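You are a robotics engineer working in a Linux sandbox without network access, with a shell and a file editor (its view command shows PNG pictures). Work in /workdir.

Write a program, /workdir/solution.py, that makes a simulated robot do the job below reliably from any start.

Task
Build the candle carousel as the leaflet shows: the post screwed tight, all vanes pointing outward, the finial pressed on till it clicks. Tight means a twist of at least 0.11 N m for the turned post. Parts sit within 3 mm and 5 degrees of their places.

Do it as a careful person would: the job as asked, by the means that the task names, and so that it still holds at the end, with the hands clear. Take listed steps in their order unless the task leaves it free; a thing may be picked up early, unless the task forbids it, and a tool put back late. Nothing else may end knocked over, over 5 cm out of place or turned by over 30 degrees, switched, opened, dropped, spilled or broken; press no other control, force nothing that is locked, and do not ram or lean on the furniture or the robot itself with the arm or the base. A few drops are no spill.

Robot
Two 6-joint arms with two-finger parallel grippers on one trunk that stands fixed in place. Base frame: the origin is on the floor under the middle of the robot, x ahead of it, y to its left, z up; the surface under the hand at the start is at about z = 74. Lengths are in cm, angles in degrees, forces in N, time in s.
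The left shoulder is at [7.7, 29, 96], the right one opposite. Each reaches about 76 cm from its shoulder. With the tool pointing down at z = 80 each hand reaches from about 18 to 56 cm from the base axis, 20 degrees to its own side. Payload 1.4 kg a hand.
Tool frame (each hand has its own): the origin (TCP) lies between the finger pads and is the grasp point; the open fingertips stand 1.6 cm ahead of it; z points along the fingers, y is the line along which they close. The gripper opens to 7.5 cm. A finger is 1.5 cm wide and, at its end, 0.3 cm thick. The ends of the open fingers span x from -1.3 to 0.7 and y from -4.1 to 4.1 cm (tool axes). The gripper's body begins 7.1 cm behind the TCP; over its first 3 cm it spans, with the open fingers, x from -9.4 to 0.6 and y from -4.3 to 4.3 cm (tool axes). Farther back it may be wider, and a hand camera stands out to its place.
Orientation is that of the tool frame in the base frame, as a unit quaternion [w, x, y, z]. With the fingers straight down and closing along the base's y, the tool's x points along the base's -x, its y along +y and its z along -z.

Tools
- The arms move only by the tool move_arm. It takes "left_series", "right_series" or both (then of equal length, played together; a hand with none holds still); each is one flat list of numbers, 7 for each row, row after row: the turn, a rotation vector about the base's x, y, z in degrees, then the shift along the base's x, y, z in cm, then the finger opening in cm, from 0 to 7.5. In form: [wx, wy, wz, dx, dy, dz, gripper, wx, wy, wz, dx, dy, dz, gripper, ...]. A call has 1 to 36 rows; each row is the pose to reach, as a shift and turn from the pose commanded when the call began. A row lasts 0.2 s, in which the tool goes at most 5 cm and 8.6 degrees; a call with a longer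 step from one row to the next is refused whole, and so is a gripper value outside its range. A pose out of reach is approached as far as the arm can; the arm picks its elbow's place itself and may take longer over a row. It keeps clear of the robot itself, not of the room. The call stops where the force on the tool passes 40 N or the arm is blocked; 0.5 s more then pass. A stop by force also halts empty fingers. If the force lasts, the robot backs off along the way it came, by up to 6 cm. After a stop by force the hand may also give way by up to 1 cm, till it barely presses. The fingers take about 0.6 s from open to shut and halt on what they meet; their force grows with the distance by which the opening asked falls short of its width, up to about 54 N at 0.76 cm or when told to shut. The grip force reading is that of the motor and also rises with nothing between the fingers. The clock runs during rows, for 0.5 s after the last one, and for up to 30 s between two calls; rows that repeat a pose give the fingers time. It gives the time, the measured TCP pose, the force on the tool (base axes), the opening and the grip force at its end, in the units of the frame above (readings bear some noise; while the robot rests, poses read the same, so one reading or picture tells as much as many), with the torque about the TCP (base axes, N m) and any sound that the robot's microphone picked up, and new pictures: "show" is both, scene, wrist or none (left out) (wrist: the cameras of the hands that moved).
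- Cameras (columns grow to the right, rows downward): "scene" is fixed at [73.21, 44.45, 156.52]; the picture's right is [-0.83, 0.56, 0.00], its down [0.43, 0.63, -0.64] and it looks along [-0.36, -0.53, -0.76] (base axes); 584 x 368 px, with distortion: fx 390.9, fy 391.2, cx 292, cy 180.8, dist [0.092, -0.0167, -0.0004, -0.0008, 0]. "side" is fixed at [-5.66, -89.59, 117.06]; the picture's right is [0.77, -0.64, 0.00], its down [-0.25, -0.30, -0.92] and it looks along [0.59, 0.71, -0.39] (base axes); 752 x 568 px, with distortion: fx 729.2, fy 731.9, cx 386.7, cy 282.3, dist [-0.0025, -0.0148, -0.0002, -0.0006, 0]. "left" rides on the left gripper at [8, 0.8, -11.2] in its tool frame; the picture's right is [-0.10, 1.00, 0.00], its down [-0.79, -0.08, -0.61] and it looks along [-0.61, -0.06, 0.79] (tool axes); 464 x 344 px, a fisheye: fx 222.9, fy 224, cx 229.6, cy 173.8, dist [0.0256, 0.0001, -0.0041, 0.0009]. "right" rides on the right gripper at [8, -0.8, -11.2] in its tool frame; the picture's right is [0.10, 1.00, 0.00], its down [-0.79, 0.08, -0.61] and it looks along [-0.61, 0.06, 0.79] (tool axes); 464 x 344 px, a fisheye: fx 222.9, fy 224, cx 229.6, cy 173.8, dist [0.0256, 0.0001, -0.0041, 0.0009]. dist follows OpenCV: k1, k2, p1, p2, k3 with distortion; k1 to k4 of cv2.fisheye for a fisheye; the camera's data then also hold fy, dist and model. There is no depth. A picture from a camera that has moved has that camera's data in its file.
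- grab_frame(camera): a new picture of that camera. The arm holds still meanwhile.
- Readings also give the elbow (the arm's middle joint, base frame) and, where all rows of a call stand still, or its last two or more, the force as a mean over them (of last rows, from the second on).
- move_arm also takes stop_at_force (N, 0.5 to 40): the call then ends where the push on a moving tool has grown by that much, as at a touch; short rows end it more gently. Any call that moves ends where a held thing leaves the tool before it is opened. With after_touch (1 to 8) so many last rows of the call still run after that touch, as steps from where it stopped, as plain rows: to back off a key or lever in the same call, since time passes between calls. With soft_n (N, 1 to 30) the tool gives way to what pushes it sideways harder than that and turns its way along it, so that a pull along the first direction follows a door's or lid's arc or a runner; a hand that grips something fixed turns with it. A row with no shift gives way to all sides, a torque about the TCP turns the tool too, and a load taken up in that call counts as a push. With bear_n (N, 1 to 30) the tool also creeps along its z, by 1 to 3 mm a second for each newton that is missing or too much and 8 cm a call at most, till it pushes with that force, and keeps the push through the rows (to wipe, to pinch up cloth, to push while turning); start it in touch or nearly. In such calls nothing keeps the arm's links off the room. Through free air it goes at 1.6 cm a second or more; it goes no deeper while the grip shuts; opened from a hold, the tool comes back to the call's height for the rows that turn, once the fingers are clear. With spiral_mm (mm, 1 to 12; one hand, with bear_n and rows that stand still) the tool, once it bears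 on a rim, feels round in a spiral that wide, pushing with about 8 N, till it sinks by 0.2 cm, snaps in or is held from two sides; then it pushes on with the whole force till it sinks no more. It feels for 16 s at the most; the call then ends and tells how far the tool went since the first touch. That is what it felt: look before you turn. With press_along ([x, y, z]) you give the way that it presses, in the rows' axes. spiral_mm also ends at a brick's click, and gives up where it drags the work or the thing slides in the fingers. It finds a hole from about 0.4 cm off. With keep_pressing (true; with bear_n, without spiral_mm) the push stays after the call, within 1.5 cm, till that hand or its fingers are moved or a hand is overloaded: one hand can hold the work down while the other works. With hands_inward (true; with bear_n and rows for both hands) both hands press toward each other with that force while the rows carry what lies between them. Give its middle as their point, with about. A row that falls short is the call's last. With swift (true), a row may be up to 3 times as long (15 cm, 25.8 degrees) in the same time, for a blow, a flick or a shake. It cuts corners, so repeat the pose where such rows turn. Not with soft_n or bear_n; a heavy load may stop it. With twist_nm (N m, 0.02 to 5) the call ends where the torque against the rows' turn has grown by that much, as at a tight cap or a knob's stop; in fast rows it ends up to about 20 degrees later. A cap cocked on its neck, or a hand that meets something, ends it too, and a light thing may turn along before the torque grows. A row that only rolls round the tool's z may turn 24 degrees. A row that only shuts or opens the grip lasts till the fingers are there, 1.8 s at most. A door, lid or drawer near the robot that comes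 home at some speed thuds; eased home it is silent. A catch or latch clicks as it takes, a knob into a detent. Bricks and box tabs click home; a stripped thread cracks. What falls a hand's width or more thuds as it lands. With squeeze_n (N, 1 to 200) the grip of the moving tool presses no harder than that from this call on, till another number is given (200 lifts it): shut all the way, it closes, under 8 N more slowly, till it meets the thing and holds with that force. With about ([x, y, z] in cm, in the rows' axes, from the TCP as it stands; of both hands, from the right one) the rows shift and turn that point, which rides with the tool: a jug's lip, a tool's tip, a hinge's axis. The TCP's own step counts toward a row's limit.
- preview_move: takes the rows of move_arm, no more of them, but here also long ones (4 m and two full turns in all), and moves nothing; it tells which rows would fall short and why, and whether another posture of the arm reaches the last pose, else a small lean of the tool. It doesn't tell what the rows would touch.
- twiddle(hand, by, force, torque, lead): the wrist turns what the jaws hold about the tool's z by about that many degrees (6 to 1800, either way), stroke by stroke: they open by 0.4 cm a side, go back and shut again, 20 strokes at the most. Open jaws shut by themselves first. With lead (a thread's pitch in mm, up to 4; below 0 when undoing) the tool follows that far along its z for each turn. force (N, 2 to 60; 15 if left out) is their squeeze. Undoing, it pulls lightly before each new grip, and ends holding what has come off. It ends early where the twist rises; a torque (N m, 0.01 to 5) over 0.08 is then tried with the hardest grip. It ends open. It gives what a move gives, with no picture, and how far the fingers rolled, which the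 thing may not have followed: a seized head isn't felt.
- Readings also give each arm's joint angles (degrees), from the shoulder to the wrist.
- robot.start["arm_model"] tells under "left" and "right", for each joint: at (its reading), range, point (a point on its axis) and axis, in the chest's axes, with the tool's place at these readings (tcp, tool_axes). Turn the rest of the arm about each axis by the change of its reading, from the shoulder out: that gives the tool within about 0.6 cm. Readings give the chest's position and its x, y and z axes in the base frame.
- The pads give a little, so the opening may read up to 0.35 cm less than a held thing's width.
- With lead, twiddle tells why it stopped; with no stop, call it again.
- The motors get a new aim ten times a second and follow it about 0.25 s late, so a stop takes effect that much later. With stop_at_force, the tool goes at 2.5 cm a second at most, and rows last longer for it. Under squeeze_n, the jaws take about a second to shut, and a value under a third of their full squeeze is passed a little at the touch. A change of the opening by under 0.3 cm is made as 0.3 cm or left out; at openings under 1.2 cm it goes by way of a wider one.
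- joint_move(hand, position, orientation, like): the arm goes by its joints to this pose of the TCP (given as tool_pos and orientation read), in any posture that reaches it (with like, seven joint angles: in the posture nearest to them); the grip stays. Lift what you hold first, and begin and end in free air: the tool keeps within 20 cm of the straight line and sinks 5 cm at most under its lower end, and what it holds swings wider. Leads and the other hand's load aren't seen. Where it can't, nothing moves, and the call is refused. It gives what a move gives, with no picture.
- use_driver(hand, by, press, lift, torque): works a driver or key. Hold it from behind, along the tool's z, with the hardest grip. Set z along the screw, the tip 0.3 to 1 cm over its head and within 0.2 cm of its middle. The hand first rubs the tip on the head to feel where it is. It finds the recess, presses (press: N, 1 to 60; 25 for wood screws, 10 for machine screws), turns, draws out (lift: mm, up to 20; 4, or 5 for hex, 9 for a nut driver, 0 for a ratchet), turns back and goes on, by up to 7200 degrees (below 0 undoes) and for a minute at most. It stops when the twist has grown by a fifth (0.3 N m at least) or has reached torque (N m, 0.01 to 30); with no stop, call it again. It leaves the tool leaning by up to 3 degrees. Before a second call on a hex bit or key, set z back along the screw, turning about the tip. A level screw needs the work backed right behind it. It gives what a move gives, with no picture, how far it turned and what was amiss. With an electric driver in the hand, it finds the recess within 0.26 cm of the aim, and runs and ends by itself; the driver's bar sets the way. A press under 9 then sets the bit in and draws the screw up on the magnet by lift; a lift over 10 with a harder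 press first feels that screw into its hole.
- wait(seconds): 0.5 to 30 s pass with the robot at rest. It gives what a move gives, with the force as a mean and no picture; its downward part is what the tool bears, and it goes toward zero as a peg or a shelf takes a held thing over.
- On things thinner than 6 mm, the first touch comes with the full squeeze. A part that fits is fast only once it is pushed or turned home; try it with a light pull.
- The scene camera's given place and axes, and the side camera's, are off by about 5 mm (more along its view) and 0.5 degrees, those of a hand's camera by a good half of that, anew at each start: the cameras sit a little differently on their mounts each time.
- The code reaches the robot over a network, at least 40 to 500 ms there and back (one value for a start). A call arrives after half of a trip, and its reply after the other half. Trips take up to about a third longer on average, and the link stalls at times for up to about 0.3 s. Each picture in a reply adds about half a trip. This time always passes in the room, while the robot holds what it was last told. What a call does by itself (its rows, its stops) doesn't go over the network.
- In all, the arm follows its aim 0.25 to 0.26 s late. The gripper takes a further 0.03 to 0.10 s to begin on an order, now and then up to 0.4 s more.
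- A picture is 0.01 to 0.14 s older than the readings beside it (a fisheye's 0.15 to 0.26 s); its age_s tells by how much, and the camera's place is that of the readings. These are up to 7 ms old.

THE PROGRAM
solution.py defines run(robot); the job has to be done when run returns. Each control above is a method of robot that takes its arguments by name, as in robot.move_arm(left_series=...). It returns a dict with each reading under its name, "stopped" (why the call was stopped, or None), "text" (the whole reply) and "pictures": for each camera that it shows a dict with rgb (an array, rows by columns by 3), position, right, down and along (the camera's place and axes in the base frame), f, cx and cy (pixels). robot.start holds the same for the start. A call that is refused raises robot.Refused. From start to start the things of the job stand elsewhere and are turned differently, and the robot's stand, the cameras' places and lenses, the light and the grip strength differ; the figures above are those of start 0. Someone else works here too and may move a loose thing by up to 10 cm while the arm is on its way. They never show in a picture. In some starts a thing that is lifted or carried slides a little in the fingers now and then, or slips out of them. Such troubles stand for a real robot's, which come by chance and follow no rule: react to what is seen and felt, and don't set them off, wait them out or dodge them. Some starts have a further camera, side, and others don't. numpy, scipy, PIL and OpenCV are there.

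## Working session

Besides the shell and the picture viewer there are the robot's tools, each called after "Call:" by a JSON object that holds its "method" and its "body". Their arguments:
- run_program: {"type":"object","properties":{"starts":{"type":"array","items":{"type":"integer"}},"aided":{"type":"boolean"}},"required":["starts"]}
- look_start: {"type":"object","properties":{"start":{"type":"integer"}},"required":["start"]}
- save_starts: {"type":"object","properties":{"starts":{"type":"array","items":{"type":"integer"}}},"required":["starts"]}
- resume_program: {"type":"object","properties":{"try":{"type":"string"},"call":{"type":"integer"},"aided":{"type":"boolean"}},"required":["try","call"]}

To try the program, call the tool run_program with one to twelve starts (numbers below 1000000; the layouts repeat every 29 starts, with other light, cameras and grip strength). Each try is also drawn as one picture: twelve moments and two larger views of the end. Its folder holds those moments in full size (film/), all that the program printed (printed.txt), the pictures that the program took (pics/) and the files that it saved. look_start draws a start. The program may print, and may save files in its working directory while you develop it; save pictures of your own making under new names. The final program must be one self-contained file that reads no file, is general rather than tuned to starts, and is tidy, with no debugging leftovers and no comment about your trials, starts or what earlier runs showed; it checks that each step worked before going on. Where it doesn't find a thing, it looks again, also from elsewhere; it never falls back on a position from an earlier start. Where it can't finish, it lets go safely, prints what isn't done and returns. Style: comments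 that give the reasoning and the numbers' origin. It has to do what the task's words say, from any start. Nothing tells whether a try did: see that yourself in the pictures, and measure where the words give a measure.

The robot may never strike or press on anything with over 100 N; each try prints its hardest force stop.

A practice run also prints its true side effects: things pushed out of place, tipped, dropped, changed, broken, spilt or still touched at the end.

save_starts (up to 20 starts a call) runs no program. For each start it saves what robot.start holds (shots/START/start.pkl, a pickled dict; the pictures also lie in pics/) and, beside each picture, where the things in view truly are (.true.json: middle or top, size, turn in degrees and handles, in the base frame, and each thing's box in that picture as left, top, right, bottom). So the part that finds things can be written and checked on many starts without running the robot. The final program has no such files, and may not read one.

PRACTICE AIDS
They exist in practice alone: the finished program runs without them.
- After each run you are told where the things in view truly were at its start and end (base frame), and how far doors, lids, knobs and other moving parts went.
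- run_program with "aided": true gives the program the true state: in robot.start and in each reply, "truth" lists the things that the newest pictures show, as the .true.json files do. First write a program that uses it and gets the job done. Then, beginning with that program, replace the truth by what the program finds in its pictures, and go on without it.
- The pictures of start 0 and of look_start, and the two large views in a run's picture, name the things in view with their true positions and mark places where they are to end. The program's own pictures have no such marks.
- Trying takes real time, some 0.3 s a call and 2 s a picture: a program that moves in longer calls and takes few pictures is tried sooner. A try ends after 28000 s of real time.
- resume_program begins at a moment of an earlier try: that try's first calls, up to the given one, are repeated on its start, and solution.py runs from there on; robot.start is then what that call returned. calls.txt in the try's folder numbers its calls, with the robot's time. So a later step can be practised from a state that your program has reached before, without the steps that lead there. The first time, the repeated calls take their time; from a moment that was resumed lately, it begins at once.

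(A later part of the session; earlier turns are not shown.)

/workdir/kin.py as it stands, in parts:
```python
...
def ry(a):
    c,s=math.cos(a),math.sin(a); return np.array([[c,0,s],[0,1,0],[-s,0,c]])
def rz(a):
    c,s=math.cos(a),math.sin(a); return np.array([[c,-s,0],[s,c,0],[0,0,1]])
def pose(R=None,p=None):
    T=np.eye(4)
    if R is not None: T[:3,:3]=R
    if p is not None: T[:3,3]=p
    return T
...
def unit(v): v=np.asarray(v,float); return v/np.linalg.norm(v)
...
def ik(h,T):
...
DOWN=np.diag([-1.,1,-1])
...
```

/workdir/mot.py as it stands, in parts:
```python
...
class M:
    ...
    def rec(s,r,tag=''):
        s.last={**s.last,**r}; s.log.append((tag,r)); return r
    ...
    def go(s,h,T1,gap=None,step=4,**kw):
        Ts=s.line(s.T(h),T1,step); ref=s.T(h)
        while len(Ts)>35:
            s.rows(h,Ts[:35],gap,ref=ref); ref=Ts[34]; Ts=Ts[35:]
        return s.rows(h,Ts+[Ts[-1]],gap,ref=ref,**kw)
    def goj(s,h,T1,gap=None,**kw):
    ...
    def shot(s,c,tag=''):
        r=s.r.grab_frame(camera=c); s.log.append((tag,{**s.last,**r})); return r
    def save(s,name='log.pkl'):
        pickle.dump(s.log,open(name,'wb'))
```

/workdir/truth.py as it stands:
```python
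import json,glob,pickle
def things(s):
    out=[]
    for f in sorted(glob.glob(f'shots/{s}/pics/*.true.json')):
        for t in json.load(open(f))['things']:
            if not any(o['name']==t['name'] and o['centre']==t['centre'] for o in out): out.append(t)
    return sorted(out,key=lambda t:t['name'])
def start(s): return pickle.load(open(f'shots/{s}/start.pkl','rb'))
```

```bash
cd /workdir; cat shp.py mdl.py ba.py t4.py t6.py
```

```text
from vis0 import *
MAT,WOOD,BLADE,DARK,BRASS,RED,AMBER,BLACK,STEEL=range(9)
class Shape:
    """edge samples (point, tangent, two face normals, material, kind) and convex solids"""
    def __init__(s): s.rows=[]; s.planes=[]; s.hulls=[]
    def edge(s,P,t,n1,n2,mat,kind):
        P=np.atleast_2d(P); o=np.ones((len(P),1))
        s.rows.append(np.hstack([P,o*t,o*n1,o*n2,o*mat,o*kind]))
    def solid(s,N,d,V):
        A=np.zeros((18,4)); A[:,3]=1; A[:len(N),:3]=N; A[:len(N),3]=d; s.planes.append(A); s.hulls.append(np.asarray(V))
    def ring(s,c,r,n1,n2,mat,kind,n):
        a=(np.arange(n)+.5)*2*np.pi/n; e=np.c_[np.cos(a),np.sin(a),0*a]; z=np.array([0,0,1.])
        s.edge(c+r*e,np.cross(z,e),n1[0]*e+n1[1]*z,n2[0]*e+n2[1]*z,mat,kind)
    def lathe(s,prof,mat,step=0.3,ref=None):
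        prof=np.array(prof,float); ref=prof if ref is None else np.array(ref,float)
        d=np.diff(prof,axis=0); nn=np.c_[d[:,1],-d[:,0]]/np.hypot(*d.T)[:,None]
        dr=np.diff(ref,axis=0); nr=np.c_[dr[:,1],-dr[:,0]]/np.hypot(*dr.T)[:,None]
        for i in range(1,len(prof)-1):
            s.ring([0,0,prof[i,1]],prof[i,0],nn[i-1],nn[i],mat,int(nr[i-1]@nr[i]<0.7),max(8,int(ref[i,0]*6.3/step)))
        a=np.arange(32)*np.pi/16; z=np.array([0,0,1.]); rad=lambda a:np.c_[np.cos(a),np.sin(a),0*a]
        for i in range(len(d)):
            if dr[i,1]<=0.01: continue
            k=max(1,int(np.hypot(*dr[i])/step))
            for u in (np.arange(k)+.5)/k:
                r,h=prof[i]+u*d[i]
                s.edge(r*rad(a)+h*z,unit(d[i])[0]*rad(a)+unit(d[i])[1]*z,nn[i,0]*rad(a-np.pi/32)+nn[i,1]*z,nn[i,0]*rad(a+np.pi/32)+nn[i,1]*z,mat,0)
            e=rad(a[::2]); N=nn[i,0]*e+nn[i,1]*z
            s.solid(np.vstack([N,z,-z]),np.r_[np.full(16,nn[i,0]*prof[i,0]*0.98+nn[i,1]*prof[i,1]),prof[i+1,1],-prof[i,1]],np.vstack([prof[j,0]*e+prof[j,1]*z for j in (i,i+1)]))
        return s
    def prism(s,poly,z0,z1,mat,T=np.eye(4),step=0.3,ref=None):
        poly=np.array(poly,float); ref=poly if ref is None else np.array(ref,float); R,p=T[:3,:3],T[:3,3]
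        d=np.roll(poly,-1,0)-poly; nn=np.c_[d[:,1],-d[:,0],0*d[:,0]]/np.hypot(*d.T)[:,None]; z=np.array([0,0,1.])
        L=np.hypot(*(np.roll(ref,-1,0)-ref).T)
        for i in range(len(poly)):
            k=max(2,int(L[i]/step)); u=(np.arange(k)[:,None]+.5)/k
            for h,sg in((z0,-1),(z1,1)):
                s.edge(np.c_[poly[i]+u*d[i],np.full(k,h)]@R.T+p,R@unit(np.r_[d[i],0]),R@nn[i],R@z*sg,mat,int(z1-z0>0.5))
            if z1-z0>0.5:
                u=(np.arange(4)+.5)/4
                s.edge(np.c_[np.tile(poly[i],(4,1)),z0+u*(z1-z0)]@R.T+p,R@z,R@nn[i-1],R@nn[i],mat,1)
        N=np.vstack([nn,z,-z])@R.T
        s.solid(N,np.r_[(nn[:,:2]*poly).sum(1),z1,-z0]+N@p,np.vstack([np.c_[poly,np.full(len(poly),h)] for h in(z0,z1)])@R.T+p)
        return s
    def box(s,a,b,z0,z1,mat,**k): return s.prism([(-a,-b),(a,-b),(a,b),(-a,b)],z0,z1,mat,**k)
    def round_hole(s,c,r,mat): s.ring(np.array(c),r,(0,1),(-1,0),mat,2,16); return s
    def square_hole(s,c,a,yaw,mat):
        for k in range(4):
            R=rz(yaw+k*np.pi/2)
            s.edge(np.array([[a,u*a,0] for u in(-.5,0,.5)])@R.T+c,R[:,1],[0,0,1],-R[:,0],mat,2)
        return s
    def done(s):
        A=np.vstack(s.rows); s.P,s.t,s.n1,s.n2=A[:,:3],A[:,3:6],A[:,6:9],A[:,9:12]; s.mat=A[:,12].astype(int); s.kind=A[:,13].astype(int)
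        s.S=np.array(s.planes) if s.planes else np.zeros((0,18,4)); return s
def blocked(P,c,S,shrink=0.03):
    if len(S)==0 or len(P)==0: return np.zeros(len(P),bool)
    N=S[...,:3].reshape(-1,3); d=S[...,3].ravel()-shrink
    a=(P@N.T-d).reshape(len(P),len(S),-1); b=(N@c-d).reshape(1,len(S),-1)
    with np.errstate(divide='ignore',invalid='ignore'): t=a/(a-b)
    tin=np.where(a>0,np.where(b>0,2,t),0).max(2); tout=np.where((a<=0)&(b>0),t,1).min(2)
    return (tin<tout).any(1)
def moved_planes(S,T):
    N=S[...,:3]@T[:3,:3].T
    return np.concatenate([N,(S[...,3]+N@T[:3,3])[...,None]],-1)
def contour(v,sh,T,others=None):
    "T: part in camera frame. returns indices, uv, outward normals, silhouette flag"
    c=inv(T)[:3,3]; e=c-sh.P; e/=np.linalg.norm(e,axis=1)[:,None]
    a=(e*sh.n1).sum(1); b=(e*sh.n2).sum(1)
    sil=a*b<0
    i=np.flatnonzero(sil|((sh.kind>0)&(a>0.1)&(b>0.1)))
    X=sh.P[i]@T[:3,:3].T+T[:3,3]; uv=v.project(X)
    k=(uv[:,0]>4)&(uv[:,0]<v.w-5)&(uv[:,1]>4)&(uv[:,1]<v.h-5)&(X[:,2]>0.36*np.linalg.norm(X,axis=1))&((sh.kind[i]<2)|(a[i]>0.3))
    i,X,uv=i[k],X[k],uv[k]
    k=~blocked(sh.P[i]+0.03*e[i],c,sh.S)
    if others is not None: k&=~blocked(X*0.997,np.zeros(3),others)
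    i,X,uv=i[k],X[k],uv[k]
    d=v.project(X+0.02*sh.t[i]@T[:3,:3].T)-uv; n=np.c_[d[:,1],-d[:,0]]/(np.hypot(*d.T)[:,None]+1e-9)
    o=v.project(X+0.02*np.where(sh.kind[i,None]==2,sh.n2[i],sh.n1[i]+sh.n2[i])@T[:3,:3].T)-uv
    n*=np.where((n*o).sum(1)<0,-1,1)[:,None]
    return i,uv,n,sil[i]
def profiles(img,uv,n,k):
    s=np.arange(-k,k+1)
    g=(uv[:,None]+n[:,None]*s[None,:,None]).astype(np.float32)
    return cv2.remap(img,g[...,0],g[...,1],cv2.INTER_LINEAR,borderMode=cv2.BORDER_REPLICATE)
def step6(T,x): return pose(Rot.from_rotvec(x[:3]).as_matrix(),x[3:])@T
def draw(im,uv,z=1,col=(255,255,0),r=1):
    for p in uv: cv2.circle(im,(int((p[0]+.5)*z*16-8),int((p[1]+.5)*z*16-8)),r*16,col,-1,cv2.LINE_AA,4)
from shp import *
P0=dict(bR=9.55,bH=1.8,bhr=7.3,bha=0.93,bsr=0.3,bsH=3.1,
 hR=4.25,hH=1.8,hbr=1.15,hbH=3.9,hpr=0.4,hpH=4.8,hhr=3.15,hha=0.48,
 vrL=15.0,vrW=1.8,vrH=2.0,vra=0.48,srL=13.8,srW=2.0,srH=1.4,sra=0.93,trL=13.8,trW=1.7,trH=2.0,
 tR=0.7,tH=5.3,tH2=6.1,tr2=0.2,
 sr0=0.88,sz0=0.95,srd=1.9,szd=1.3,src=0.92,sH=3.3,sri=0.72,
 va=0.6,vb=0.6,vH=1.6,vp=0.44,vD=1.3,vz=1.0,vang=0.6,vt=0.1,w0=0.45,x1=6.3,w1=2.1,x2=7.8,w2=1.4,x3=8.4,
 pr0=2.0,pz1=1.3,pr2=1.15,pz2=3.2,pr3=1.25,pz3=4.5,pr4=1.2,pz4=11.5,pr5=0.8,pz5=13,pr6=0.8,pz6=13.8,pr7=0.4,pz7=14.6,pr8=0.22,pz8=17,
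 fr0=1.15,fr1=1.35,fz1=1.8,fr2=0.9,fz2=3.2,fz3=4.8,
 tx0=25.0,tx1=92.5,ty0=-75,ty1=57)
def build(name,p):
    q=P0; s=Shape()
    def L(f,mat,**k): s.lathe(f(p),mat,ref=f(q),**k)
    def rect(a,b): return [(-a,-b),(a,-b),(a,b),(-a,b)]
    if name=='base':
        L(lambda p:[(0,0),(p['bR'],0),(p['bR'],p['bH']),(0,p['bH'])],WOOD,step=0.6)
        L(lambda p:[(p['bsr'],p['bH']),(p['bsr'],p['bsH']),(0,p['bsH'])],STEEL)
        for k in range(4): s.round_hole(rz(np.pi/4+k*np.pi/2)@[p['bhr'],0,p['bH']],p['bha'],WOOD)
    if name=='hub':
        L(lambda p:[(0,0),(p['hR'],0),(p['hR'],p['hH']),(p['hbr'],p['hH']),(p['hbr'],p['hbH']),(p['hpr'],p['hbH']),(p['hpr'],p['hpH']),(0,p['hpH'])],WOOD)
        for k in range(6): s.square_hole(rz(k*np.pi/3)@[p['hhr'],0,p['hH']],p['hha'],k*np.pi/3,WOOD)
    if name in('vr','sr','tr'):
        s.prism(rect(p[name+'W'],p[name+'L']),0,p[name+'H'],WOOD,step=0.7,ref=rect(q[name+'W'],q[name+'L']))
        if name=='vr':
            for k in range(6): s.square_hole(np.array([0,5.2*(k-2.5),p['vrH']]),p['vra'],0,WOOD)
        if name=='sr':
            for k in range(4): s.round_hole([0,7.2*(k-1.5),p['srH']],p['sra'],WOOD)
    if name=='taper': L(lambda p:[(0,0),(p['tR'],0),(p['tR'],p['tH']),(p['tr2'],p['tH2']),(0,p['tH2'])],RED)
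    if name=='socket':
        L(lambda p:[(0,0),(p['sr0'],0),(p['sr0'],p['sz0']),(p['srd']-.3,p['sz0']),(p['srd'],p['szd']),(p['src'],p['szd']-.05),(p['src'],p['sH']),(0,p['sH'])],BRASS)
    if name=='vane':
        s.prism(rect(p['va'],p['vb']),0,p['vH'],DARK,ref=rect(q['va'],q['vb']))
        s.prism(rect(p['vp'],p['vp']),-p['vD'],0,DARK,ref=rect(q['vp'],q['vp']))
        f=lambda p:[(p['va'],-p['w0']),(p['x1'],-p['w1']),(p['x2'],-p['w2']),(p['x3'],0),(p['x2'],p['w2']),(p['x1'],p['w1']),(p['va'],p['w0'])]
        s.prism(f(p),-p['vt'],p['vt'],BLADE,T=pose(rx(p['vang']),[0,0,p['vz']]),ref=f(q))
    if name=='post':
        L(lambda p:[(0,0),(p['pr0'],0),(p['pr0'],p['pz1'])]+[(p[f'pr{i}'],p[f'pz{i}']) for i in range(2,8)]+[(0,p['pz7'])],DARK)
        L(lambda p:[(p['pr8'],p['pz7']),(p['pr8'],p['pz8']),(0,p['pz8'])],STEEL)
    if name=='finial':
        L(lambda p:[(0,0),(p['fr0'],0),(p['fr1'],p['fz1']),(p['fr2'],p['fz2']),(0.05,p['fz3']),(0,p['fz3'])],AMBER)
    if name=='mat':
        u=(np.arange(60)[:,None]+.5)/60; c=[(p['tx0'],p['ty0']),(p['tx1'],p['ty0']),(p['tx1'],p['ty1']),(p['tx0'],p['ty1'])]
        for i in (0,2,3):
            a,b=np.r_[c[i],0],np.r_[c[(i+1)%4],0]; t=unit(b-a)
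            s.edge(a+u*(b-a),t,[0,0,1],unit(np.cross(t,[0,0,1])*.01-[0,0,1]),MAT,0)
    return s.done()
from mdl import *
from truth import *
import pickle,sys
import scipy.sparse as sp, scipy.sparse.linalg as spl
np.set_printoptions(precision=2,suppress=True,linewidth=170)
def load(run):
    L=pickle.load(open(run+'/log.pkl','rb')); V=[]
    for t,r in L:
        if t=='v':
            h=list(r['pictures'])[0]; v=View(r['pictures'][h]); v.hand=h; v.r=r; v.T0=v.T.copy(); V.append(v)
    for h in SIDE:
        W=[v for v in V if v.hand==h]
        mx=np.percentile([v.img.max(2)-v.img.min(2) for v in W],90,axis=0)
        mask=cv2.dilate(cv2.morphologyEx((mx<16).astype(np.uint8),cv2.MORPH_OPEN,np.ones((3,3))),np.ones((11,11)))
        for v in W: v.mask=mask
    for v in V:
        b=cv2.GaussianBlur(v.img,(0,0),0.7); v.blue=(b[...,2]-b[...,0])/(b[...,2]+b[...,0]+15)
    return V
def samples(v,objs,sh):
    out=[]; Ci=inv(v.T)
    for j,(name,T) in enumerate(objs):
        near=[moved_planes(sh[n].S,Ci@U) for k,(n,U) in enumerate(objs) if k!=j and (name=='mat' or np.linalg.norm(U[:3,3]-T[:3,3])<22)]
        i,uv,n,sil=contour(v,sh[name],Ci@T,np.concatenate(near) if near else None)
        k=v.mask[uv[:,1].astype(int),uv[:,0].astype(int)]==0
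        if k.sum()>3: out.append((j,i[k],uv[k],n[k],sil[k]))
    return out
def measure(v,uv,n,k,sig):
    p=profiles(v.img,uv,n,k+2); g=np.linalg.norm(p[:,2:]-p[:,:-2],axis=2)
    s=np.arange(-k,k+1); c=g[:,1:-1]
    pk=(c>=g[:,:-2])&(c>=g[:,2:])
    sc=np.where(pk,np.minimum(c,60)*np.exp(-.5*(s/sig)**2),0); j=sc.argmax(1); r=np.arange(len(j))
    a,b,c=g[r,j],g[r,j+1],g[r,j+2]
    return s[j]+np.clip(.5*(a-c)/(a-2*b+c-1e-6),-.5,.5),np.where(sc.max(1)>0,np.clip((b-8)/25,0,1),0)
def jac(v,X,n):
    J=np.stack([((v.project(X+1e-3*e)-v.project(X-1e-3*e))*n).sum(1)/2e-3 for e in np.eye(3)],1)
    return J
def coarse(v,objs,sh):
    S=samples(v,objs,sh)
    if not S: return 0
    uv=np.vstack([a[2][a[4]&(sh[objs[a[0]][0]].kind[a[1]]<2)] for a in S]); n=np.vstack([a[3][a[4]&(sh[objs[a[0]][0]].kind[a[1]]<2)]*(-1 if objs[a[0]][0]=='mat' else 1) for a in S])
    m=cv2.GaussianBlur((v.blue>0.06).astype(np.float32),(0,0),1.5)
    a=v.rays(uv+3*n); b=v.rays(uv-3*n); best=(-1e9,)
    g=np.radians(np.arange(-7,7.1,.7))
    for w in np.radians(np.arange(-8,8.1,1.3)):
        Rs=Rot.from_rotvec([(x,y,w) for x in g for y in g]).as_matrix()
        f=lambda d:(lambda u:cv2.remap(m,u[...,0],u[...,1],cv2.INTER_NEAREST))(v.project(np.einsum('kij,nj->kni',Rs,d)).astype(np.float32))
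        sc=(f(a)-f(b)).mean(1)
        if sc.max()>best[0]: best=(sc.max(),Rs[sc.argmax()])
    v.T=v.T@pose(best[1].T); return best[0]
def solve(V,objs,p,free,sched,objfree,camfree=True,verbose=True):
    for k,sig in sched:
        sh={n:build(n,p) for n in {o[0] for o in objs}}
        dP={}
        for f in free:
            for n in sh:
                d=(build(n,{**p,f:p[f]+1e-3}).P-sh[n].P)/1e-3
                if np.abs(d).max()>1e-6: dP.setdefault(n,[]).append((free.index(f),d))
        N=6*len(V)+6*len(objs)+len(free); H=np.zeros((N,N)); g=np.zeros(N); E=[]
        for a,v in enumerate(V):
            Ci=inv(v.T); ev=[]
            for j,i,uv,n,sil in samples(v,objs,sh):
                name,T=objs[j]; A=Ci@T; Pl=sh[name].P[i]; X=Pl@A[:3,:3].T+A[:3,3]
                d,w=measure(v,uv,n,k,sig); w=w/(1+(d/(0.5*sig))**2)**2
                Jx=jac(v,X,n); Jl=Jx@A[:3,:3]
                J=np.hstack([-np.cross(X,Jx),-Jx,np.cross(Pl,Jl),Jl]+[(Jl*dd[i]).sum(1)[:,None] for _,dd in dP.get(name,[])])
                ix=np.r_[6*a+np.arange(6),6*len(V)+6*j+np.arange(6),[6*len(V)+6*len(objs)+f for f,_ in dP.get(name,[])]].astype(int)
                H[np.ix_(ix,ix)]+=J.T@(J*w[:,None]); g[ix]+=J.T@(w*d); ev.append(np.abs(d)[w>0])
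            ev=np.concatenate(ev) if ev else np.zeros(0); v.q=((ev<0.7).mean() if len(ev) else 0,len(ev)); E.append(ev)
        lam=np.r_[np.tile(np.array([300,300,300,1,1,1.])*(1 if camfree else 1e9),len(V)),np.concatenate([np.where(np.array(objfree(o[0]))>0,[100,100,100,10,10,10.],1e12) for o in objs]),np.full(len(free),20.)]
        x=np.linalg.solve(H+np.diag(lam),g)
        for a,v in enumerate(V): v.T=v.T@step6(np.eye(4),x[6*a:6*a+6]); v.H=H[6*a:6*a+6,6*a:6*a+6]
        for j,o in enumerate(objs): o[1]=o[1]@step6(np.eye(4),x[6*len(V)+6*j:][:6])
        for f,dx in zip(free,x[6*len(V)+6*len(objs):]): p[f]+=dx
        if verbose: print(k,sig,round(float(np.median(np.concatenate(E))),3),end=' | ',flush=True)
def show(V,objs,p,idx,fn='v/a.png',z=2,cols=2):
    sh={n:build(n,p) for n in {o[0] for o in objs}}; g=[]
    for a in idx:
        v=V[a]; im=cv2.resize(v.rgb,None,fx=z,fy=z,interpolation=cv2.INTER_CUBIC)
        for j,i,uv,n,sil in samples(v,objs,sh): draw(im,uv,z,(0,255,0))
        g.append(im)
    cv2.imwrite(fn,np.vstack([np.hstack(g[j:j+cols]) for j in range(0,len(g),cols)])[...,::-1])
def err(v):
    A=inv(reading(v.r,v.hand))@v.T0; Tt=v.T@inv(A); Tr=reading(v.r,v.hand)
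    return np.r_[Tt[:3,3]-Tr[:3,3],np.degrees(Rot.from_matrix(Tt[:3,:3]@Tr[:3,:3].T).as_rotvec())]
def crops(V,objs,p,want,fn='v/a.png',cols=5,sz=380):
    sh={n:build(n,p) for n in {o[0] for o in objs}}; g=[]
    for jj,cnt in want:
        C=[]
        for v in sorted(V,key=lambda v:np.linalg.norm(v.T[:3,3]-objs[jj][1][:3,3])):
            for j,i,uv,n,sil in samples(v,[objs[jj]],sh):
                al=v.pix(sh[objs[jj][0]].P@objs[jj][1][:3,:3].T+objs[jj][1][:3,3])
                if al.min()>0 and al[:,0].max()<v.w and al[:,1].max()<v.h and v.mask[al[:,1].astype(int),al[:,0].astype(int)].mean()<0.1: C.append((v,uv))
            if len(C)==cnt: break
        for v,uv in C:
            c=(uv.max(0)+uv.min(0))/2; z=sz/(np.ptp(uv,axis=0).max()+14); o=c-sz/2/z
            im=cv2.warpAffine(v.rgb,np.array([[z,0,-o[0]*z],[0,z,-o[1]*z]]),(sz,sz),flags=cv2.INTER_CUBIC); im=(255*(im/255.)**.7).astype(np.uint8)
            draw(im,(uv-o)*z,1,(0,255,0)); g.append(im)
    while len(g)%cols: g.append(g[0]*0)
    cv2.imwrite(fn,np.vstack([np.hstack(g[j:j+cols]) for j in range(0,len(g),cols)])[...,::-1])
from ba import *
from scipy.optimize import least_squares
V=load('runs/005_start0'); Ts,objs,p=pickle.load(open('ba2.pkl','rb'))
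L=pickle.load(open('runs/005_start0/log.pkl','rb'))
hist=[]
for i,(t,r) in enumerate(L):
    if t=='v':
        h=list(r['pictures'])[0]; hist.append([ik(h,reading(x,h)) for tt,x in L[max(0,i-6):i] if tt==''])
for v,hh in zip(V,hist): v.hist=hh
V=[v for i,v in enumerate(V) if i not in (40,53,57,58,62,67)]
for v,T in zip(V,Ts): v.T=T
solve(V,objs,p,[],[(3,1.5)],lambda n:[0]*6,verbose=False)
def frames(h,q):
    s=SIDE[h]; a=np.radians(q); out=[]
    R=rz(-s*a[0]); p=np.array([6,30*s,96.]); out.append((p,np.array([0,0,-s]),R)); p=p+R@[2,0,0]
    R=R@ry(a[1]); out.append((p,R[:,1],R)); p=p+R@[0,0,L1]
    R=R@ry(a[2]-np.pi/2); out.append((p,R[:,1],R)); p=p+R@[24.5,0,6]
    R=R@ry(a[3]); out.append((p,R[:,1],R)); p=p+R@[7.4,0,0]
    R=R@rz(s*(a[4]-np.pi/2)); out.append((p,s*R[:,2],R)); R=R@rx(-s*a[5]); out.append((p,-s*R[:,0],R)); return out
def grav(h,q):
    F=frames(h,q); M=[(1,1.47,[0,0,13]),(2,0.98,[12,0,5.4]),(3,0.47,[5.4,0,0.5]),(4,0.4,[0,0,0]),(5,0.55,[7.5,0,0])]
    return np.array([sum(m*9.8*np.cross(F[k][0]+F[k][2]@c-F[j][0],[0,0,-1])@F[j][1] for k,m,c in M if k>=j)/100 for j in range(6)])
for h in SIDE:
    W=[v for v in V if v.hand==h and v.q[0]>0.72 and v.q[1]>300]
    for v in W:
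        v.qq=ik(h,reading(v.r,h)); v.A=inv(reading(v.r,h))@v.T0; v.g=grav(h,v.qq)
        v.d1=np.tanh((v.hist[-1]-v.hist[-2])/0.2); k=-3
        v.d2=np.tanh((v.hist[-2]-v.hist[-3])/1.0)
    for v in W:
        F=frames(h,v.qq); tp=reading(v.r,h)[:3,3]; f=np.array(v.r[h+'_ft_force']); mo=np.array(v.r[h+'_moment'])
        v.tau=np.array([(np.cross(tp-a,f)/100+mo)@b for a,b,_ in F])
        st=np.zeros(6)
        for a,b in zip(v.hist,v.hist[1:]): st=np.clip(st+(b-a)/0.12,-1,1)
        v.play=st
    print('tau',np.array([v.tau for v in W]).std(0),'g',np.array([v.g for v in W]).mean(0),np.array([v.g for v in W]).std(0))
    for mode in ('mount+base','mount+grav+base','mount+grav+base+d1','mount+grav+base+play','mount+grav+base+tau','mount+grav+base+tsg'):
        def pred(x,v):
            q=v.qq+x[:6]
            if 'grav' in mode: q=q+x[12:18]*v.g
            if 'd1' in mode: q=q+x[24:30]*v.d1
            if 'play' in mode: q=q+x[24:30]*v.play
            if 'tau' in mode: q=q+x[24:30]*v.tau
            if 'tsg' in mode: q=q+x[24:30]*np.tanh(v.tau/np.array([.5,.5,.5,.05,.05,.05]))
            if 'd2' in mode: q=q+x[18:24]*v.d2
            if 'sin' in mode: q=q+x[18:24]*np.sin(np.radians(v.qq))+x[24:30]*np.cos(np.radians(v.qq))
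            T=fk(h,q)@v.A
            if 'mount' in mode: T=T@step6(np.eye(4),x[6:12]*[.01745,.01745,.01745,1,1,1])
            if 'base' in mode: B=pose(None,[6,30*SIDE[h],96]); T=B@step6(np.eye(4),x[18:24]*[.01745,.01745,.01745,1,1,1])@inv(B)@T
            return T
        def res(x):
            o=[]
            for v in W:
                D=inv(v.T@inv(v.A))@pred(x,v)@inv(v.A); o+=list(D[:3,3]*4)+list(np.degrees(Rot.from_matrix(D[:3,:3]).as_rotvec()))
            return np.r_[o,x*0.1]
        s=least_squares(res,np.zeros(30),loss='soft_l1',f_scale=0.5); r=res(s.x)[:-30].reshape(-1,6)
        print(h,mode,len(W),'rms cm',np.sqrt((r[:,:3]**2).mean(0))/4,'deg',np.sqrt((r[:,3:]**2).mean(0)))
        print('    ',s.x[:6],s.x[6:12],s.x[12:18],s.x[18:24],s.x[24:] )
from ba import *
from scipy.optimize import least_squares
G0=dict(xf=0.65,zt=1.6,t0=0.25,t1=0.72,z1=-1.05,t2=2.4,z2=-5.0,t3=2.4,xb0=-0.45,xb1=-1.5,zb1=0.3,xb2=-4.0,tt=0.1)
def outline(g,gap):
    P=[];Tn=[];O=[]
    for s in(1,-1):
        pt=lambda x,t,z:np.array([x,s*(gap/2+t),z])
        segs=[(pt(g['xf'],g['t0'],g['zt']),pt(g['xf'],g['t1'],g['z1']),8,[0,s,0]),(pt(g['xf'],g['t1'],g['z1']),pt(g['xf'],g['t2'],g['z2']),12,[0,s,0]),(pt(g['xf'],g['t2'],g['z2']),pt(g['xf'],g['t3'],-6.1),4,[0,s,0]),
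              (pt(g['xb0'],0,g['zt']),pt(g['xb1'],0,g['zb1']),6,[-1,0,0]),(pt(g['xb1'],0,g['zb1']),pt(g['xb2'],0,-3.2),12,[-1,0,0]),
              (pt(g['tt'],0.05,g['zt']),pt(g['tt'],0.2,g['zt']),3,[0,0,1])]
        for a,b,n,o in segs:
            for u in (np.arange(n)+.5)/n: P.append(a+u*(b-a)); Tn.append(unit(b-a)); O.append(o)
    return np.array(P),np.array(Tn),np.array(O,float)
def proj(v,g):
    P,t,O=outline(g,7.5); Ci=inv(v.T); X=P@Ci[:3,:3].T+Ci[:3,3]; uv=v.project(X)
    d=v.project(X+0.02*t@Ci[:3,:3].T)-uv; n=np.c_[d[:,1],-d[:,0]]/np.hypot(*d.T)[:,None]
    o=v.project(X+0.02*O@Ci[:3,:3].T)-uv; n*=np.sign((n*o).sum(1))[:,None]
    return X,uv,n
V=[]
for s in range(40):
    d=start(s)
    for h in SIDE:
        v=View(d['pictures'][h]); v.T=inv(reading(d,h))@v.T; v.T0=v.T.copy(); v.id=(s,h); v.x=np.zeros(6); V.append(v)
g=dict(G0); keys=list(g)
def meas(v,uv,n,k,sig):
    p=profiles(v.img,uv,n,k+4); lum=p.max(2); gr=lum[:,2:]-lum[:,:-2]; s=np.arange(-k,k+1)
    c=gr[:,3:-3]; inside=p[:,:2*k+1]; dark=(np.ptp(inside,axis=2)<14)&(inside.max(2)<90)
    pk=(c>=gr[:,2:-4])&(c>=gr[:,4:-2])&dark&(np.ptp(p[:,8:],axis=2)>14)
    sc=np.where(pk,np.minimum(c,40)*np.exp(-.5*(s/sig)**2),0); j=sc.argmax(1); r=np.arange(len(j))
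    a,b,c=gr[r,j+2],gr[r,j+3],gr[r,j+4]
    return s[j]+np.clip(.5*(a-c)/(a-2*b+c-1e-6),-.5,.5),np.where(sc.max(1)>0,np.clip((b-8)/15,0,1),0)
PR=1/np.array([.006,.006,.006,.3,.3,.3])**2*0.3**2
for it,(k,sig) in enumerate([(18,14)]*4+[(8,5)]*4+[(4,2)]*6):
    N=6*len(V)+len(keys); H=np.zeros((N,N)); b=np.zeros(N); E=[]
    for a,v in enumerate(V):
        X,uv,n=proj(v,g); d,w=meas(v,uv,n,k,sig); w=w/(1+(d/(0.5*sig))**2)**2; Jx=jac(v,X,n)
        Js=np.array([((proj(v,{**g,f:g[f]+1e-3})[1]-uv)*n).sum(1)/1e-3 for f in keys]).T
        J=np.hstack([-np.cross(X,Jx),-Jx,Js]); ix=np.r_[6*a+np.arange(6),6*len(V)+np.arange(len(keys))]
        H[np.ix_(ix,ix)]+=J.T@(J*w[:,None]); b[ix]+=J.T@(w*d); H[ix[:6],ix[:6]]+=PR; b[ix[:6]]-=PR*v.x; E.append(np.abs(d[w>0])); v.q=(np.abs(d[w>0])<.7).sum()
    lam=np.array([1e6 if (it<3 or f=='xf') else 30 for f in keys]); H[-len(keys):,-len(keys):]+=np.diag(lam)
    x=np.linalg.solve(H,b)
    for a,v in enumerate(V): v.x=v.x+x[6*a:6*a+6]; v.T=v.T0@step6(np.eye(4),v.x)
    for f,dx in zip(keys,x[-len(keys):]): g[f]+=dx
print(np.median(np.concatenate(E)),{k:round(float(x),2) for k,x in g.items()})
X=np.array([v.x*[57.3,57.3,57.3,1,1,1] for v in V]); print(X.mean(0),X.std(0)); print(X[:2]); print([int(v.q) for v in V])
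G=[]
for v in V[1:8:2]:
    im=cv2.resize(v.rgb,None,fx=3,fy=3,interpolation=cv2.INTER_CUBIC); draw(im,proj(v,g)[1],3,(0,255,0)); G.append(im[375:825,225:1185])
cv2.imwrite('v/a.png',np.vstack([np.hstack(G[:2]),np.hstack(G[2:])])[...,::-1])
```

View /workdir/start0/pics/000_scene.png

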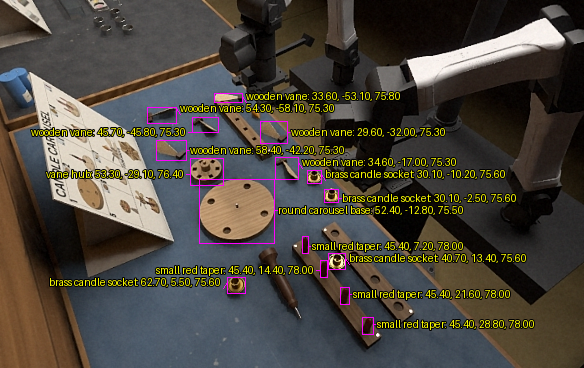

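View /workdir/start0/pics/000_side.png

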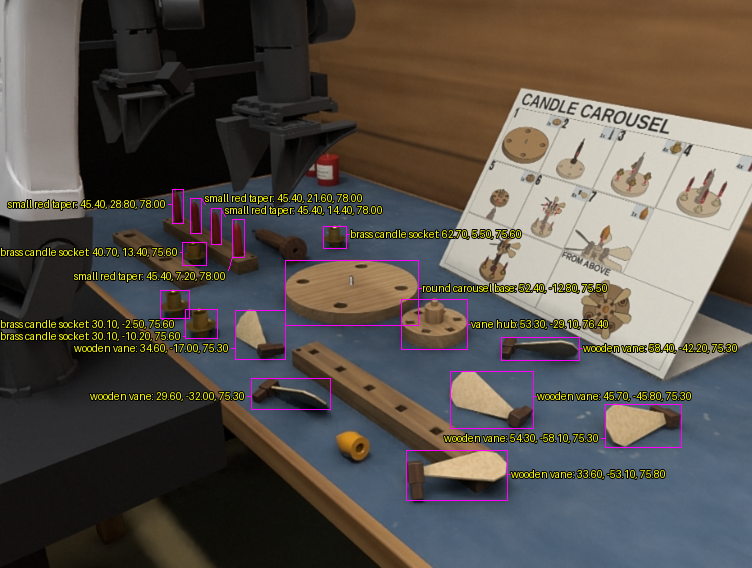

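```bash
cd /workdir; cat > t8.py <<'E'
from truth import *
import numpy as np
print(things(0)[0]); print([t for t in things(0) if 'vane' in t['name']][1])
d=lambda c:min(np.hypot(c[0]-6,c[1]-30),np.hypot(c[0]-6,c[1]+30))
for s in range(29):
    try: T=things(s)
    except Exception as e: print(s,'-'); continue
    if not T: print(s,'none'); continue
    g=lambda n:[t for t in T if n in t['name']]
    tp=g('taper'); tx=np.median([t['centre'][0] for t in tp]); y0=min(t['centre'][1] for t in tp)
    b=g('base'); h=g('hub')
    print(s,'T %.0f %.0f n%d'%(tx,y0,len(tp)),'base',[np.round(t['centre'][:2]).tolist()+[round(d(t['centre']))] for t in b],'hub',[np.round(t['centre'][:2]).tolist()+[round(d(t['centre']))] for t in h],'sock',sorted(round(d(t['centre'])) for t in g('socket')),'vane',sorted(round(d(t['centre'])) for t in g('wooden vane')))
E
python3 t8.py
```

```text
{'name': 'brass candle socket', 'centre': [62.7, 5.5, 75.6], 'size': [3.8, 3.8, 3.3], 'yaw': 167.0, 'tilt': 0, 'foot_top_z': [74.0, 77.3], 'box': [207, 219, 223, 235]}
{'name': 'wooden vane', 'centre': [34.6, -17.0, 75.3], 'size': [9.0, 3.7, 3.4], 'yaw': 81.0, 'tilt': 82, 'foot_top_z': [72.6, 77.9], 'box': [50, 118, 88, 144]}
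0 T 45 7 n4 base [[52.0, -13.0, 49]] hub [[53.0, -29.0, 47]] sock [31, 37, 38, 62] vane [24, 31, 36, 43, 54, 56]
1 T 40 17 n4 base [[64.0, 11.0, 61]] hub [[53.0, -21.0, 48]] sock [23, 43, 46, 48] vane [21, 30, 31, 37, 39, 51]
2 T 45 12 n4 base [[49.0, -2.0, 51]] hub [[57.0, -30.0, 51]] sock [23, 37, 45, 47] vane [25, 30, 39, 39, 43, 59]
3 T 50 17 n4 base [[53.0, -3.0, 54]] hub [[53.0, -20.0, 48]] sock [27, 35, 58, 59] vane [28, 40, 41, 45, 48, 55]
4 T 50 22 n4 base [[54.0, 5.0, 54]] hub [[59.0, -16.0, 55]] sock [32, 35, 65, 66] vane [29, 33, 38, 40, 43, 53]
5 T 50 7 n4 base [[43.0, -13.0, 41]] hub [[61.0, 4.0, 60]] sock [36, 44, 51, 58] vane [32, 39, 40, 51, 61, 65]
6 T 50 7 n4 base [[55.0, -6.0, 55]] hub [[61.0, -28.0, 55]] sock [29, 31, 34, 38] vane [30, 30, 38, 43, 43, 47]
7 T 45 7 n4 base [[50.0, -12.0, 48]] hub [[58.0, -35.0, 52]] sock [27, 41, 45, 48] vane [25, 29, 36, 41, 49, 54]
8 T 50 22 n4 base [[67.0, 26.0, 61]] hub [[55.0, 2.0, 57]] sock [32, 33, 38, 63] vane [29, 33, 40, 46, 49, 57]
9 T 45 22 n4 base [[48.0, 4.0, 49]] hub [[49.0, -28.0, 43]] sock [24, 47, 53, 59] vane [26, 31, 35, 37, 40, 49]
10 T 55 12 n4 base [[49.0, -3.0, 51]] hub [[64.0, -54.0, 63]] sock [38, 47, 60, 61] vane [32, 40, 45, 52, 53, 57]
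11 T 50 7 n4 base [[57.0, -8.0, 56]] hub [[61.0, -29.0, 55]] sock [42, 42, 56, 58] vane [32, 37, 44, 54, 58, 69]
12 T 55 12 n4 base [[59.0, -0.0, 61]] hub [[63.0, -24.0, 57]] sock [34, 44, 58, 58] vane [37, 37, 41, 44, 47, 62]
13 T 45 17 n4 base [[48.0, 1.0, 51]] hub [[54.0, -19.0, 49]] sock [24, 26, 31, 53] vane [27, 34, 35, 38, 53, 53]
14 T 55 17 n4 base [[61.0, 0.0, 63]] hub [[67.0, -19.0, 62]] sock [37, 40, 59, 71] vane [32, 39, 42, 51, 53, 61]
15 T 50 7 n4 base [[70.0, 2.0, 70]] hub [[61.0, -39.0, 56]] sock [29, 34, 34, 54] vane [31, 34, 42, 44, 47, 57]
16 T 50 12 n4 base [[54.0, -6.0, 54]] hub [[60.0, -21.0, 55]] sock [27, 35, 60, 61] vane [31, 39, 47, 50, 56, 59]
17 T 45 2 n4 base [[44.0, -19.0, 40]] hub [[58.0, -59.0, 60]] sock [26, 36, 54, 58] vane [25, 33, 41, 45, 51, 64]
18 T 50 2 n4 base [[57.0, -17.0, 52]] hub [[35.0, -20.0, 31]] sock [27, 37, 40, 61] vane [35, 45, 52, 56, 56, 57]
19 T 40 12 n4 base [[44.0, -4.0, 47]] hub [[51.0, -36.0, 45]] sock [20, 29, 36, 46] vane [21, 25, 34, 37, 37, 48]
20 T 50 12 n4 base [[47.0, -4.0, 49]] hub [[61.0, -27.0, 55]] sock [38, 53, 60, 67] vane [28, 34, 39, 43, 44, 58]
21 T 45 7 n4 base [[48.0, -11.0, 46]] hub [[52.0, -30.0, 46]] sock [28, 37, 39, 63] vane [23, 31, 42, 49, 55, 56]
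22 T 45 2 n4 base [[48.0, -14.0, 45]] hub [[60.0, -34.0, 54]] sock [31, 57, 58, 62] vane [25, 31, 33, 44, 56, 59]
23 T 45 22 n4 base [[50.0, 5.0, 51]] hub [[56.0, -20.0, 51]] sock [27, 31, 45, 52] vane [24, 27, 33, 36, 36, 39]
24 T 50 7 n4 base [[59.0, -10.0, 56]] hub [[65.0, -28.0, 59]] sock [30, 33, 52, 56] vane [30, 35, 36, 48, 48, 62]
25 T 40 12 n4 base [[38.0, -5.0, 40]] hub [[56.0, -27.0, 50]] sock [44, 45, 51, 59] vane [20, 21, 29, 30, 40, 51]
26 T 50 17 n4 base [[54.0, 1.0, 56]] hub [[51.0, -21.0, 46]] sock [29, 52, 55, 60] vane [35, 40, 43, 49, 57, 57]
27 T 50 17 n4 base [[40.0, 1.0, 44]] hub [[63.0, -15.0, 59]] sock [30, 31, 46, 61] vane [27, 31, 41, 47, 56, 56]
28 T 45 22 n4 base [[52.0, 8.0, 51]] hub [[48.0, -14.0, 45]] sock [27, 35, 52, 63] vane [26, 26, 33, 35, 40, 46]
```

```bash
cd /workdir; cat > solution.py <<'E'
import sys; sys.path.insert(0,'/workdir')
from mot import *
def tool(z,x):
    z=unit(z); x=unit(np.array(x,float)-z*(z@x)); return np.array([x,np.cross(z,x),z]).T
def run(robot):
    m=M(robot)
    RL=tool([0.4,-0.75,-0.5],[-0.3,0,-1]); RR=tool([0.4,0.75,-0.5],[-0.3,0,-1])
    c=np.array([42,0,95.])
    print(ik('left',pose(RL,c)),ik('right',pose(RR,c)))
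    m.goj('right',pose(RR,c+[0,-10,0]),gap=1.0); m.goj('left',pose(RL,c+[0,10,0]),gap=1.0)
    m.go('right',pose(RR,c+[0,-2,0]))
    for d in (6,4,3,2,1,0):
        r=m.go('left',pose(RL,c+[0,d,0]),step=1)
        print(d,r['stopped'],m.T('left')[:3,3],m.T('right')[:3,3],r['text'][:150].replace('\n',' ') if 'short' in r['text'] else '')
        if d in(3,1): m.shot('side'); m.shot('left')
    m.go('left',pose(RL,c+[0,12,0])); m.goj('left',pose(DOWN,[30,28,95]))
    R=rz(np.radians(20))@ry(np.radians(-15))@DOWN
    P=np.array([52.4,-12.8,75.7])-1.9*R[:,2]
    m.goj('right',pose(R,P+[0,0,8]),gap=2.5)
    m.go('right',pose(R,P+[0,0,3]))
    e=np.zeros(3)
    r=m.go('right',pose(R,P+[0,0,-1]),step=0.4,stop_at_force=5); print(r['stopped'],m.T('right')[:3,3]-P)
    m.shot('right'); m.shot('side')
    r=robot.move_arm(right_series=[0,0,0,0,0,0.1,0]*5); m.rec(r); m.gap['right']=0; print(r['right_finger_gap'],r['right_grasp_force'])
    T=m.T('right').copy(); T[:3,3]+=[-7,4,0]
    r=m.go('right',T,step=0.5); print(r['text']); m.shot('side')
    T[:3,3]+=[0,0,3]
    r=m.go('right',T,step=0.5); print(r['right_ft_force'],r['right_finger_gap']); m.shot('side'); m.shot('right')
    T[:3,3]-=[0,0,3]
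    m.go('right',T,step=0.5); m.go('right',T,gap=3);T[:3,3]+=[0,0,8]; m.go('right',T)
    m.save()
E
```

```text
(no output)
```

Call:
{"method": "run_program", "body": {"starts": [0], "aided": true}}

```text
start 0: the program ran to its end; ended at 44 s after 29 calls; force stops 0; side effects: none; picture: runs/007_start0/film.png
truly, at the start (base frame, cm): round carousel base middle [52.4, -12.8, 75.5], turned -4.0 degrees; brass candle socket middle [62.7, 5.5, 75.6], turned 167.0 degrees; small red taper middle [45.4, 28.8, 78.0], turned -90.0 degrees; brass candle socket middle [30.1, -2.5, 75.6], turned 57.0 degrees; small red taper middle [45.4, 21.6, 78.0], turned -90.0 degrees; brass candle socket middle [40.7, 13.4, 75.6], turned -101.0 degrees; small red taper middle [45.4, 14.4, 78.0], turned -90.0 degrees; brass candle socket middle [30.1, -10.2, 75.6], turned 79.0 degrees; small red taper middle [45.4, 7.2, 78.0], turned -90.0 degrees; vane hub middle [53.3, -29.1, 76.4], turned -92.0 degrees; wooden vane middle [34.6, -17.0, 75.3], turned 81.0 degrees; wooden vane middle [33.6, -53.1, 75.8], turned -33.0 degrees; wooden vane middle [45.7, -45.8, 75.3], turned 100.0 degrees; wooden vane middle [29.6, -32.0, 75.3], turned -76.0 degrees; wooden vane middle [58.4, -42.2, 75.3], turned -62.0 degrees; wooden vane middle [54.3, -58.1, 75.3], turned 164.0 degrees
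truly, at the end (base frame, cm): round carousel base middle [43.3, -8.8, 75.5], turned -33.0 degrees; brass candle socket middle [62.7, 5.5, 75.6], turned 167.0 degrees; small red taper middle [45.4, 28.8, 78.0], turned -90.0 degrees; brass candle socket middle [30.1, -2.5, 75.6], turned 57.0 degrees; small red taper middle [45.4, 21.6, 78.0], turned -90.0 degrees; brass candle socket middle [40.7, 13.4, 75.6], turned -101.0 degrees; small red taper middle [45.4, 14.4, 78.0], turned -90.0 degrees; brass candle socket middle [30.1, -10.2, 75.6], turned 79.0 degrees; small red taper middle [45.4, 7.2, 78.0], turned -90.0 degrees; vane hub middle [53.3, -29.1, 76.4], turned -92.0 degrees; wooden vane middle [34.6, -17.0, 75.3], turned 81.0 degrees; wooden vane middle [33.6, -53.1, 75.8], turned -33.0 degrees; wooden vane middle [45.7, -45.8, 75.3], turned 100.0 degrees; wooden vane middle [29.6, -32.0, 75.3], turned -76.0 degrees; wooden vane middle [58.4, -42.2, 75.3], turned -62.0 degrees; wooden vane middle [54.3, -58.1, 75.3], turned 164.0 degrees
[ 30.81159909  11.94488461 116.55856372  -4.01081906  63.54961221
  -1.18538475] [ 30.81159909  11.94488461 116.55856372  -4.01081906  63.54961221
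  -1.18538475]
6 None [41.51  6.35 95.29] [40.81 -1.9  95.27] 
4 None [41.74  4.28 95.02] [40.83 -1.89 95.29] 
3 None [41.96  3.16 95.16] [40.85 -1.87 95.31] 
2 None [42.08  1.91 94.98] [40.87 -1.86 95.33] 
1 None [41.85  1.06 94.94] [40.88 -1.85 95.34] 
0 None [42.45  0.45 95.08] [41.14 -2.02 95.27] 
None [ 0.57209966  0.14819052 -0.02525907]
0.46 54.1
time: 35.2
left_tool_pos: [28.79, 27.62, 94.68]
left_orientation: [-0.012, 0.011, 1.0, -0.019]
left_ft_force: [-0.3, 0.7, -3.7]
left_moment: [-0.06, -0.11, -0.08]
left_finger_gap: 0.97
left_grasp_force: 0.1
left_joint angles: [3.8, 2.0, 0.0, 110.4, 68.9, 87.8, 2.6]
left_elbow: [8.89, 29.81, 122.4]
right_tool_pos: [48.8, -10.0, 77.52]
right_orientation: [0.178, -0.142, 0.974, 0.014]
right_ft_force: [10.1, -0.4, 4.6]
right_moment: [0.44, 0.14, 0.01]
right_finger_gap: 0.51
right_grasp_force: 53.5
right_joint angles: [25.9, 46.6, 0.0, 86.9, 26.4, 94.5, 8.4]
right_elbow: [25.08, -20.82, 114.09]
right joints allow a turn about the tool's z of: [110.0, -130.0]
chest position: [-0.04, -0.0, 96.01]
chest axes: [[1.0, 0.0, 0.0001], [0.0, 1.0, 0.0001], [-0.0001, -0.0001, 1.0]]
[10.0, 3.3, -3.6] 0.48
```

```bash
cd /workdir; ls runs/007_start0 runs/007_start0/pics; cat > mont.py <<'E'
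import sys,cv2,numpy as np
fs=sys.argv[2:]; cols=int(sys.argv[1]); H=None; g=[]
for f in fs:
    im=cv2.imread(f); 
    W=1500//cols; im=cv2.resize(im,(W,W*3//4),interpolation=cv2.INTER_AREA if im.shape[1]>W else cv2.INTER_CUBIC); im=(255*(im/255.)**.8).astype(np.uint8)
    cv2.putText(im,f.split('/')[-1][:-4],(3,14),0,0.5,(0,255,255),1); g.append(im)
while len(g)%cols: g.append(g[0]*0)
cv2.imwrite('/workdir/v/a.png',np.vstack([np.hstack(g[j:j+cols]) for j in range(0,len(g),cols)]))
E
python3 mont.py 3 runs/007_start0/pics/0[0-9][1-9]*.png
```

```text
runs/007_start0:
calls.txt
film
film.png
log.pkl
pics
printed.txt
solution.py

runs/007_start0/pics:
000_left.json
000_left.png
000_right.json
000_right.png
000_scene.json
000_scene.png
000_side.json
000_side.png
009_side.json
009_side.png
010_left.json
010_left.png
013_side.json
013_side.png
014_left.json
014_left.png
023_right.json
023_right.png
024_side.json
024_side.png
029_side.json
029_side.png
031_side.json
031_side.png
032_right.json
032_right.png
```

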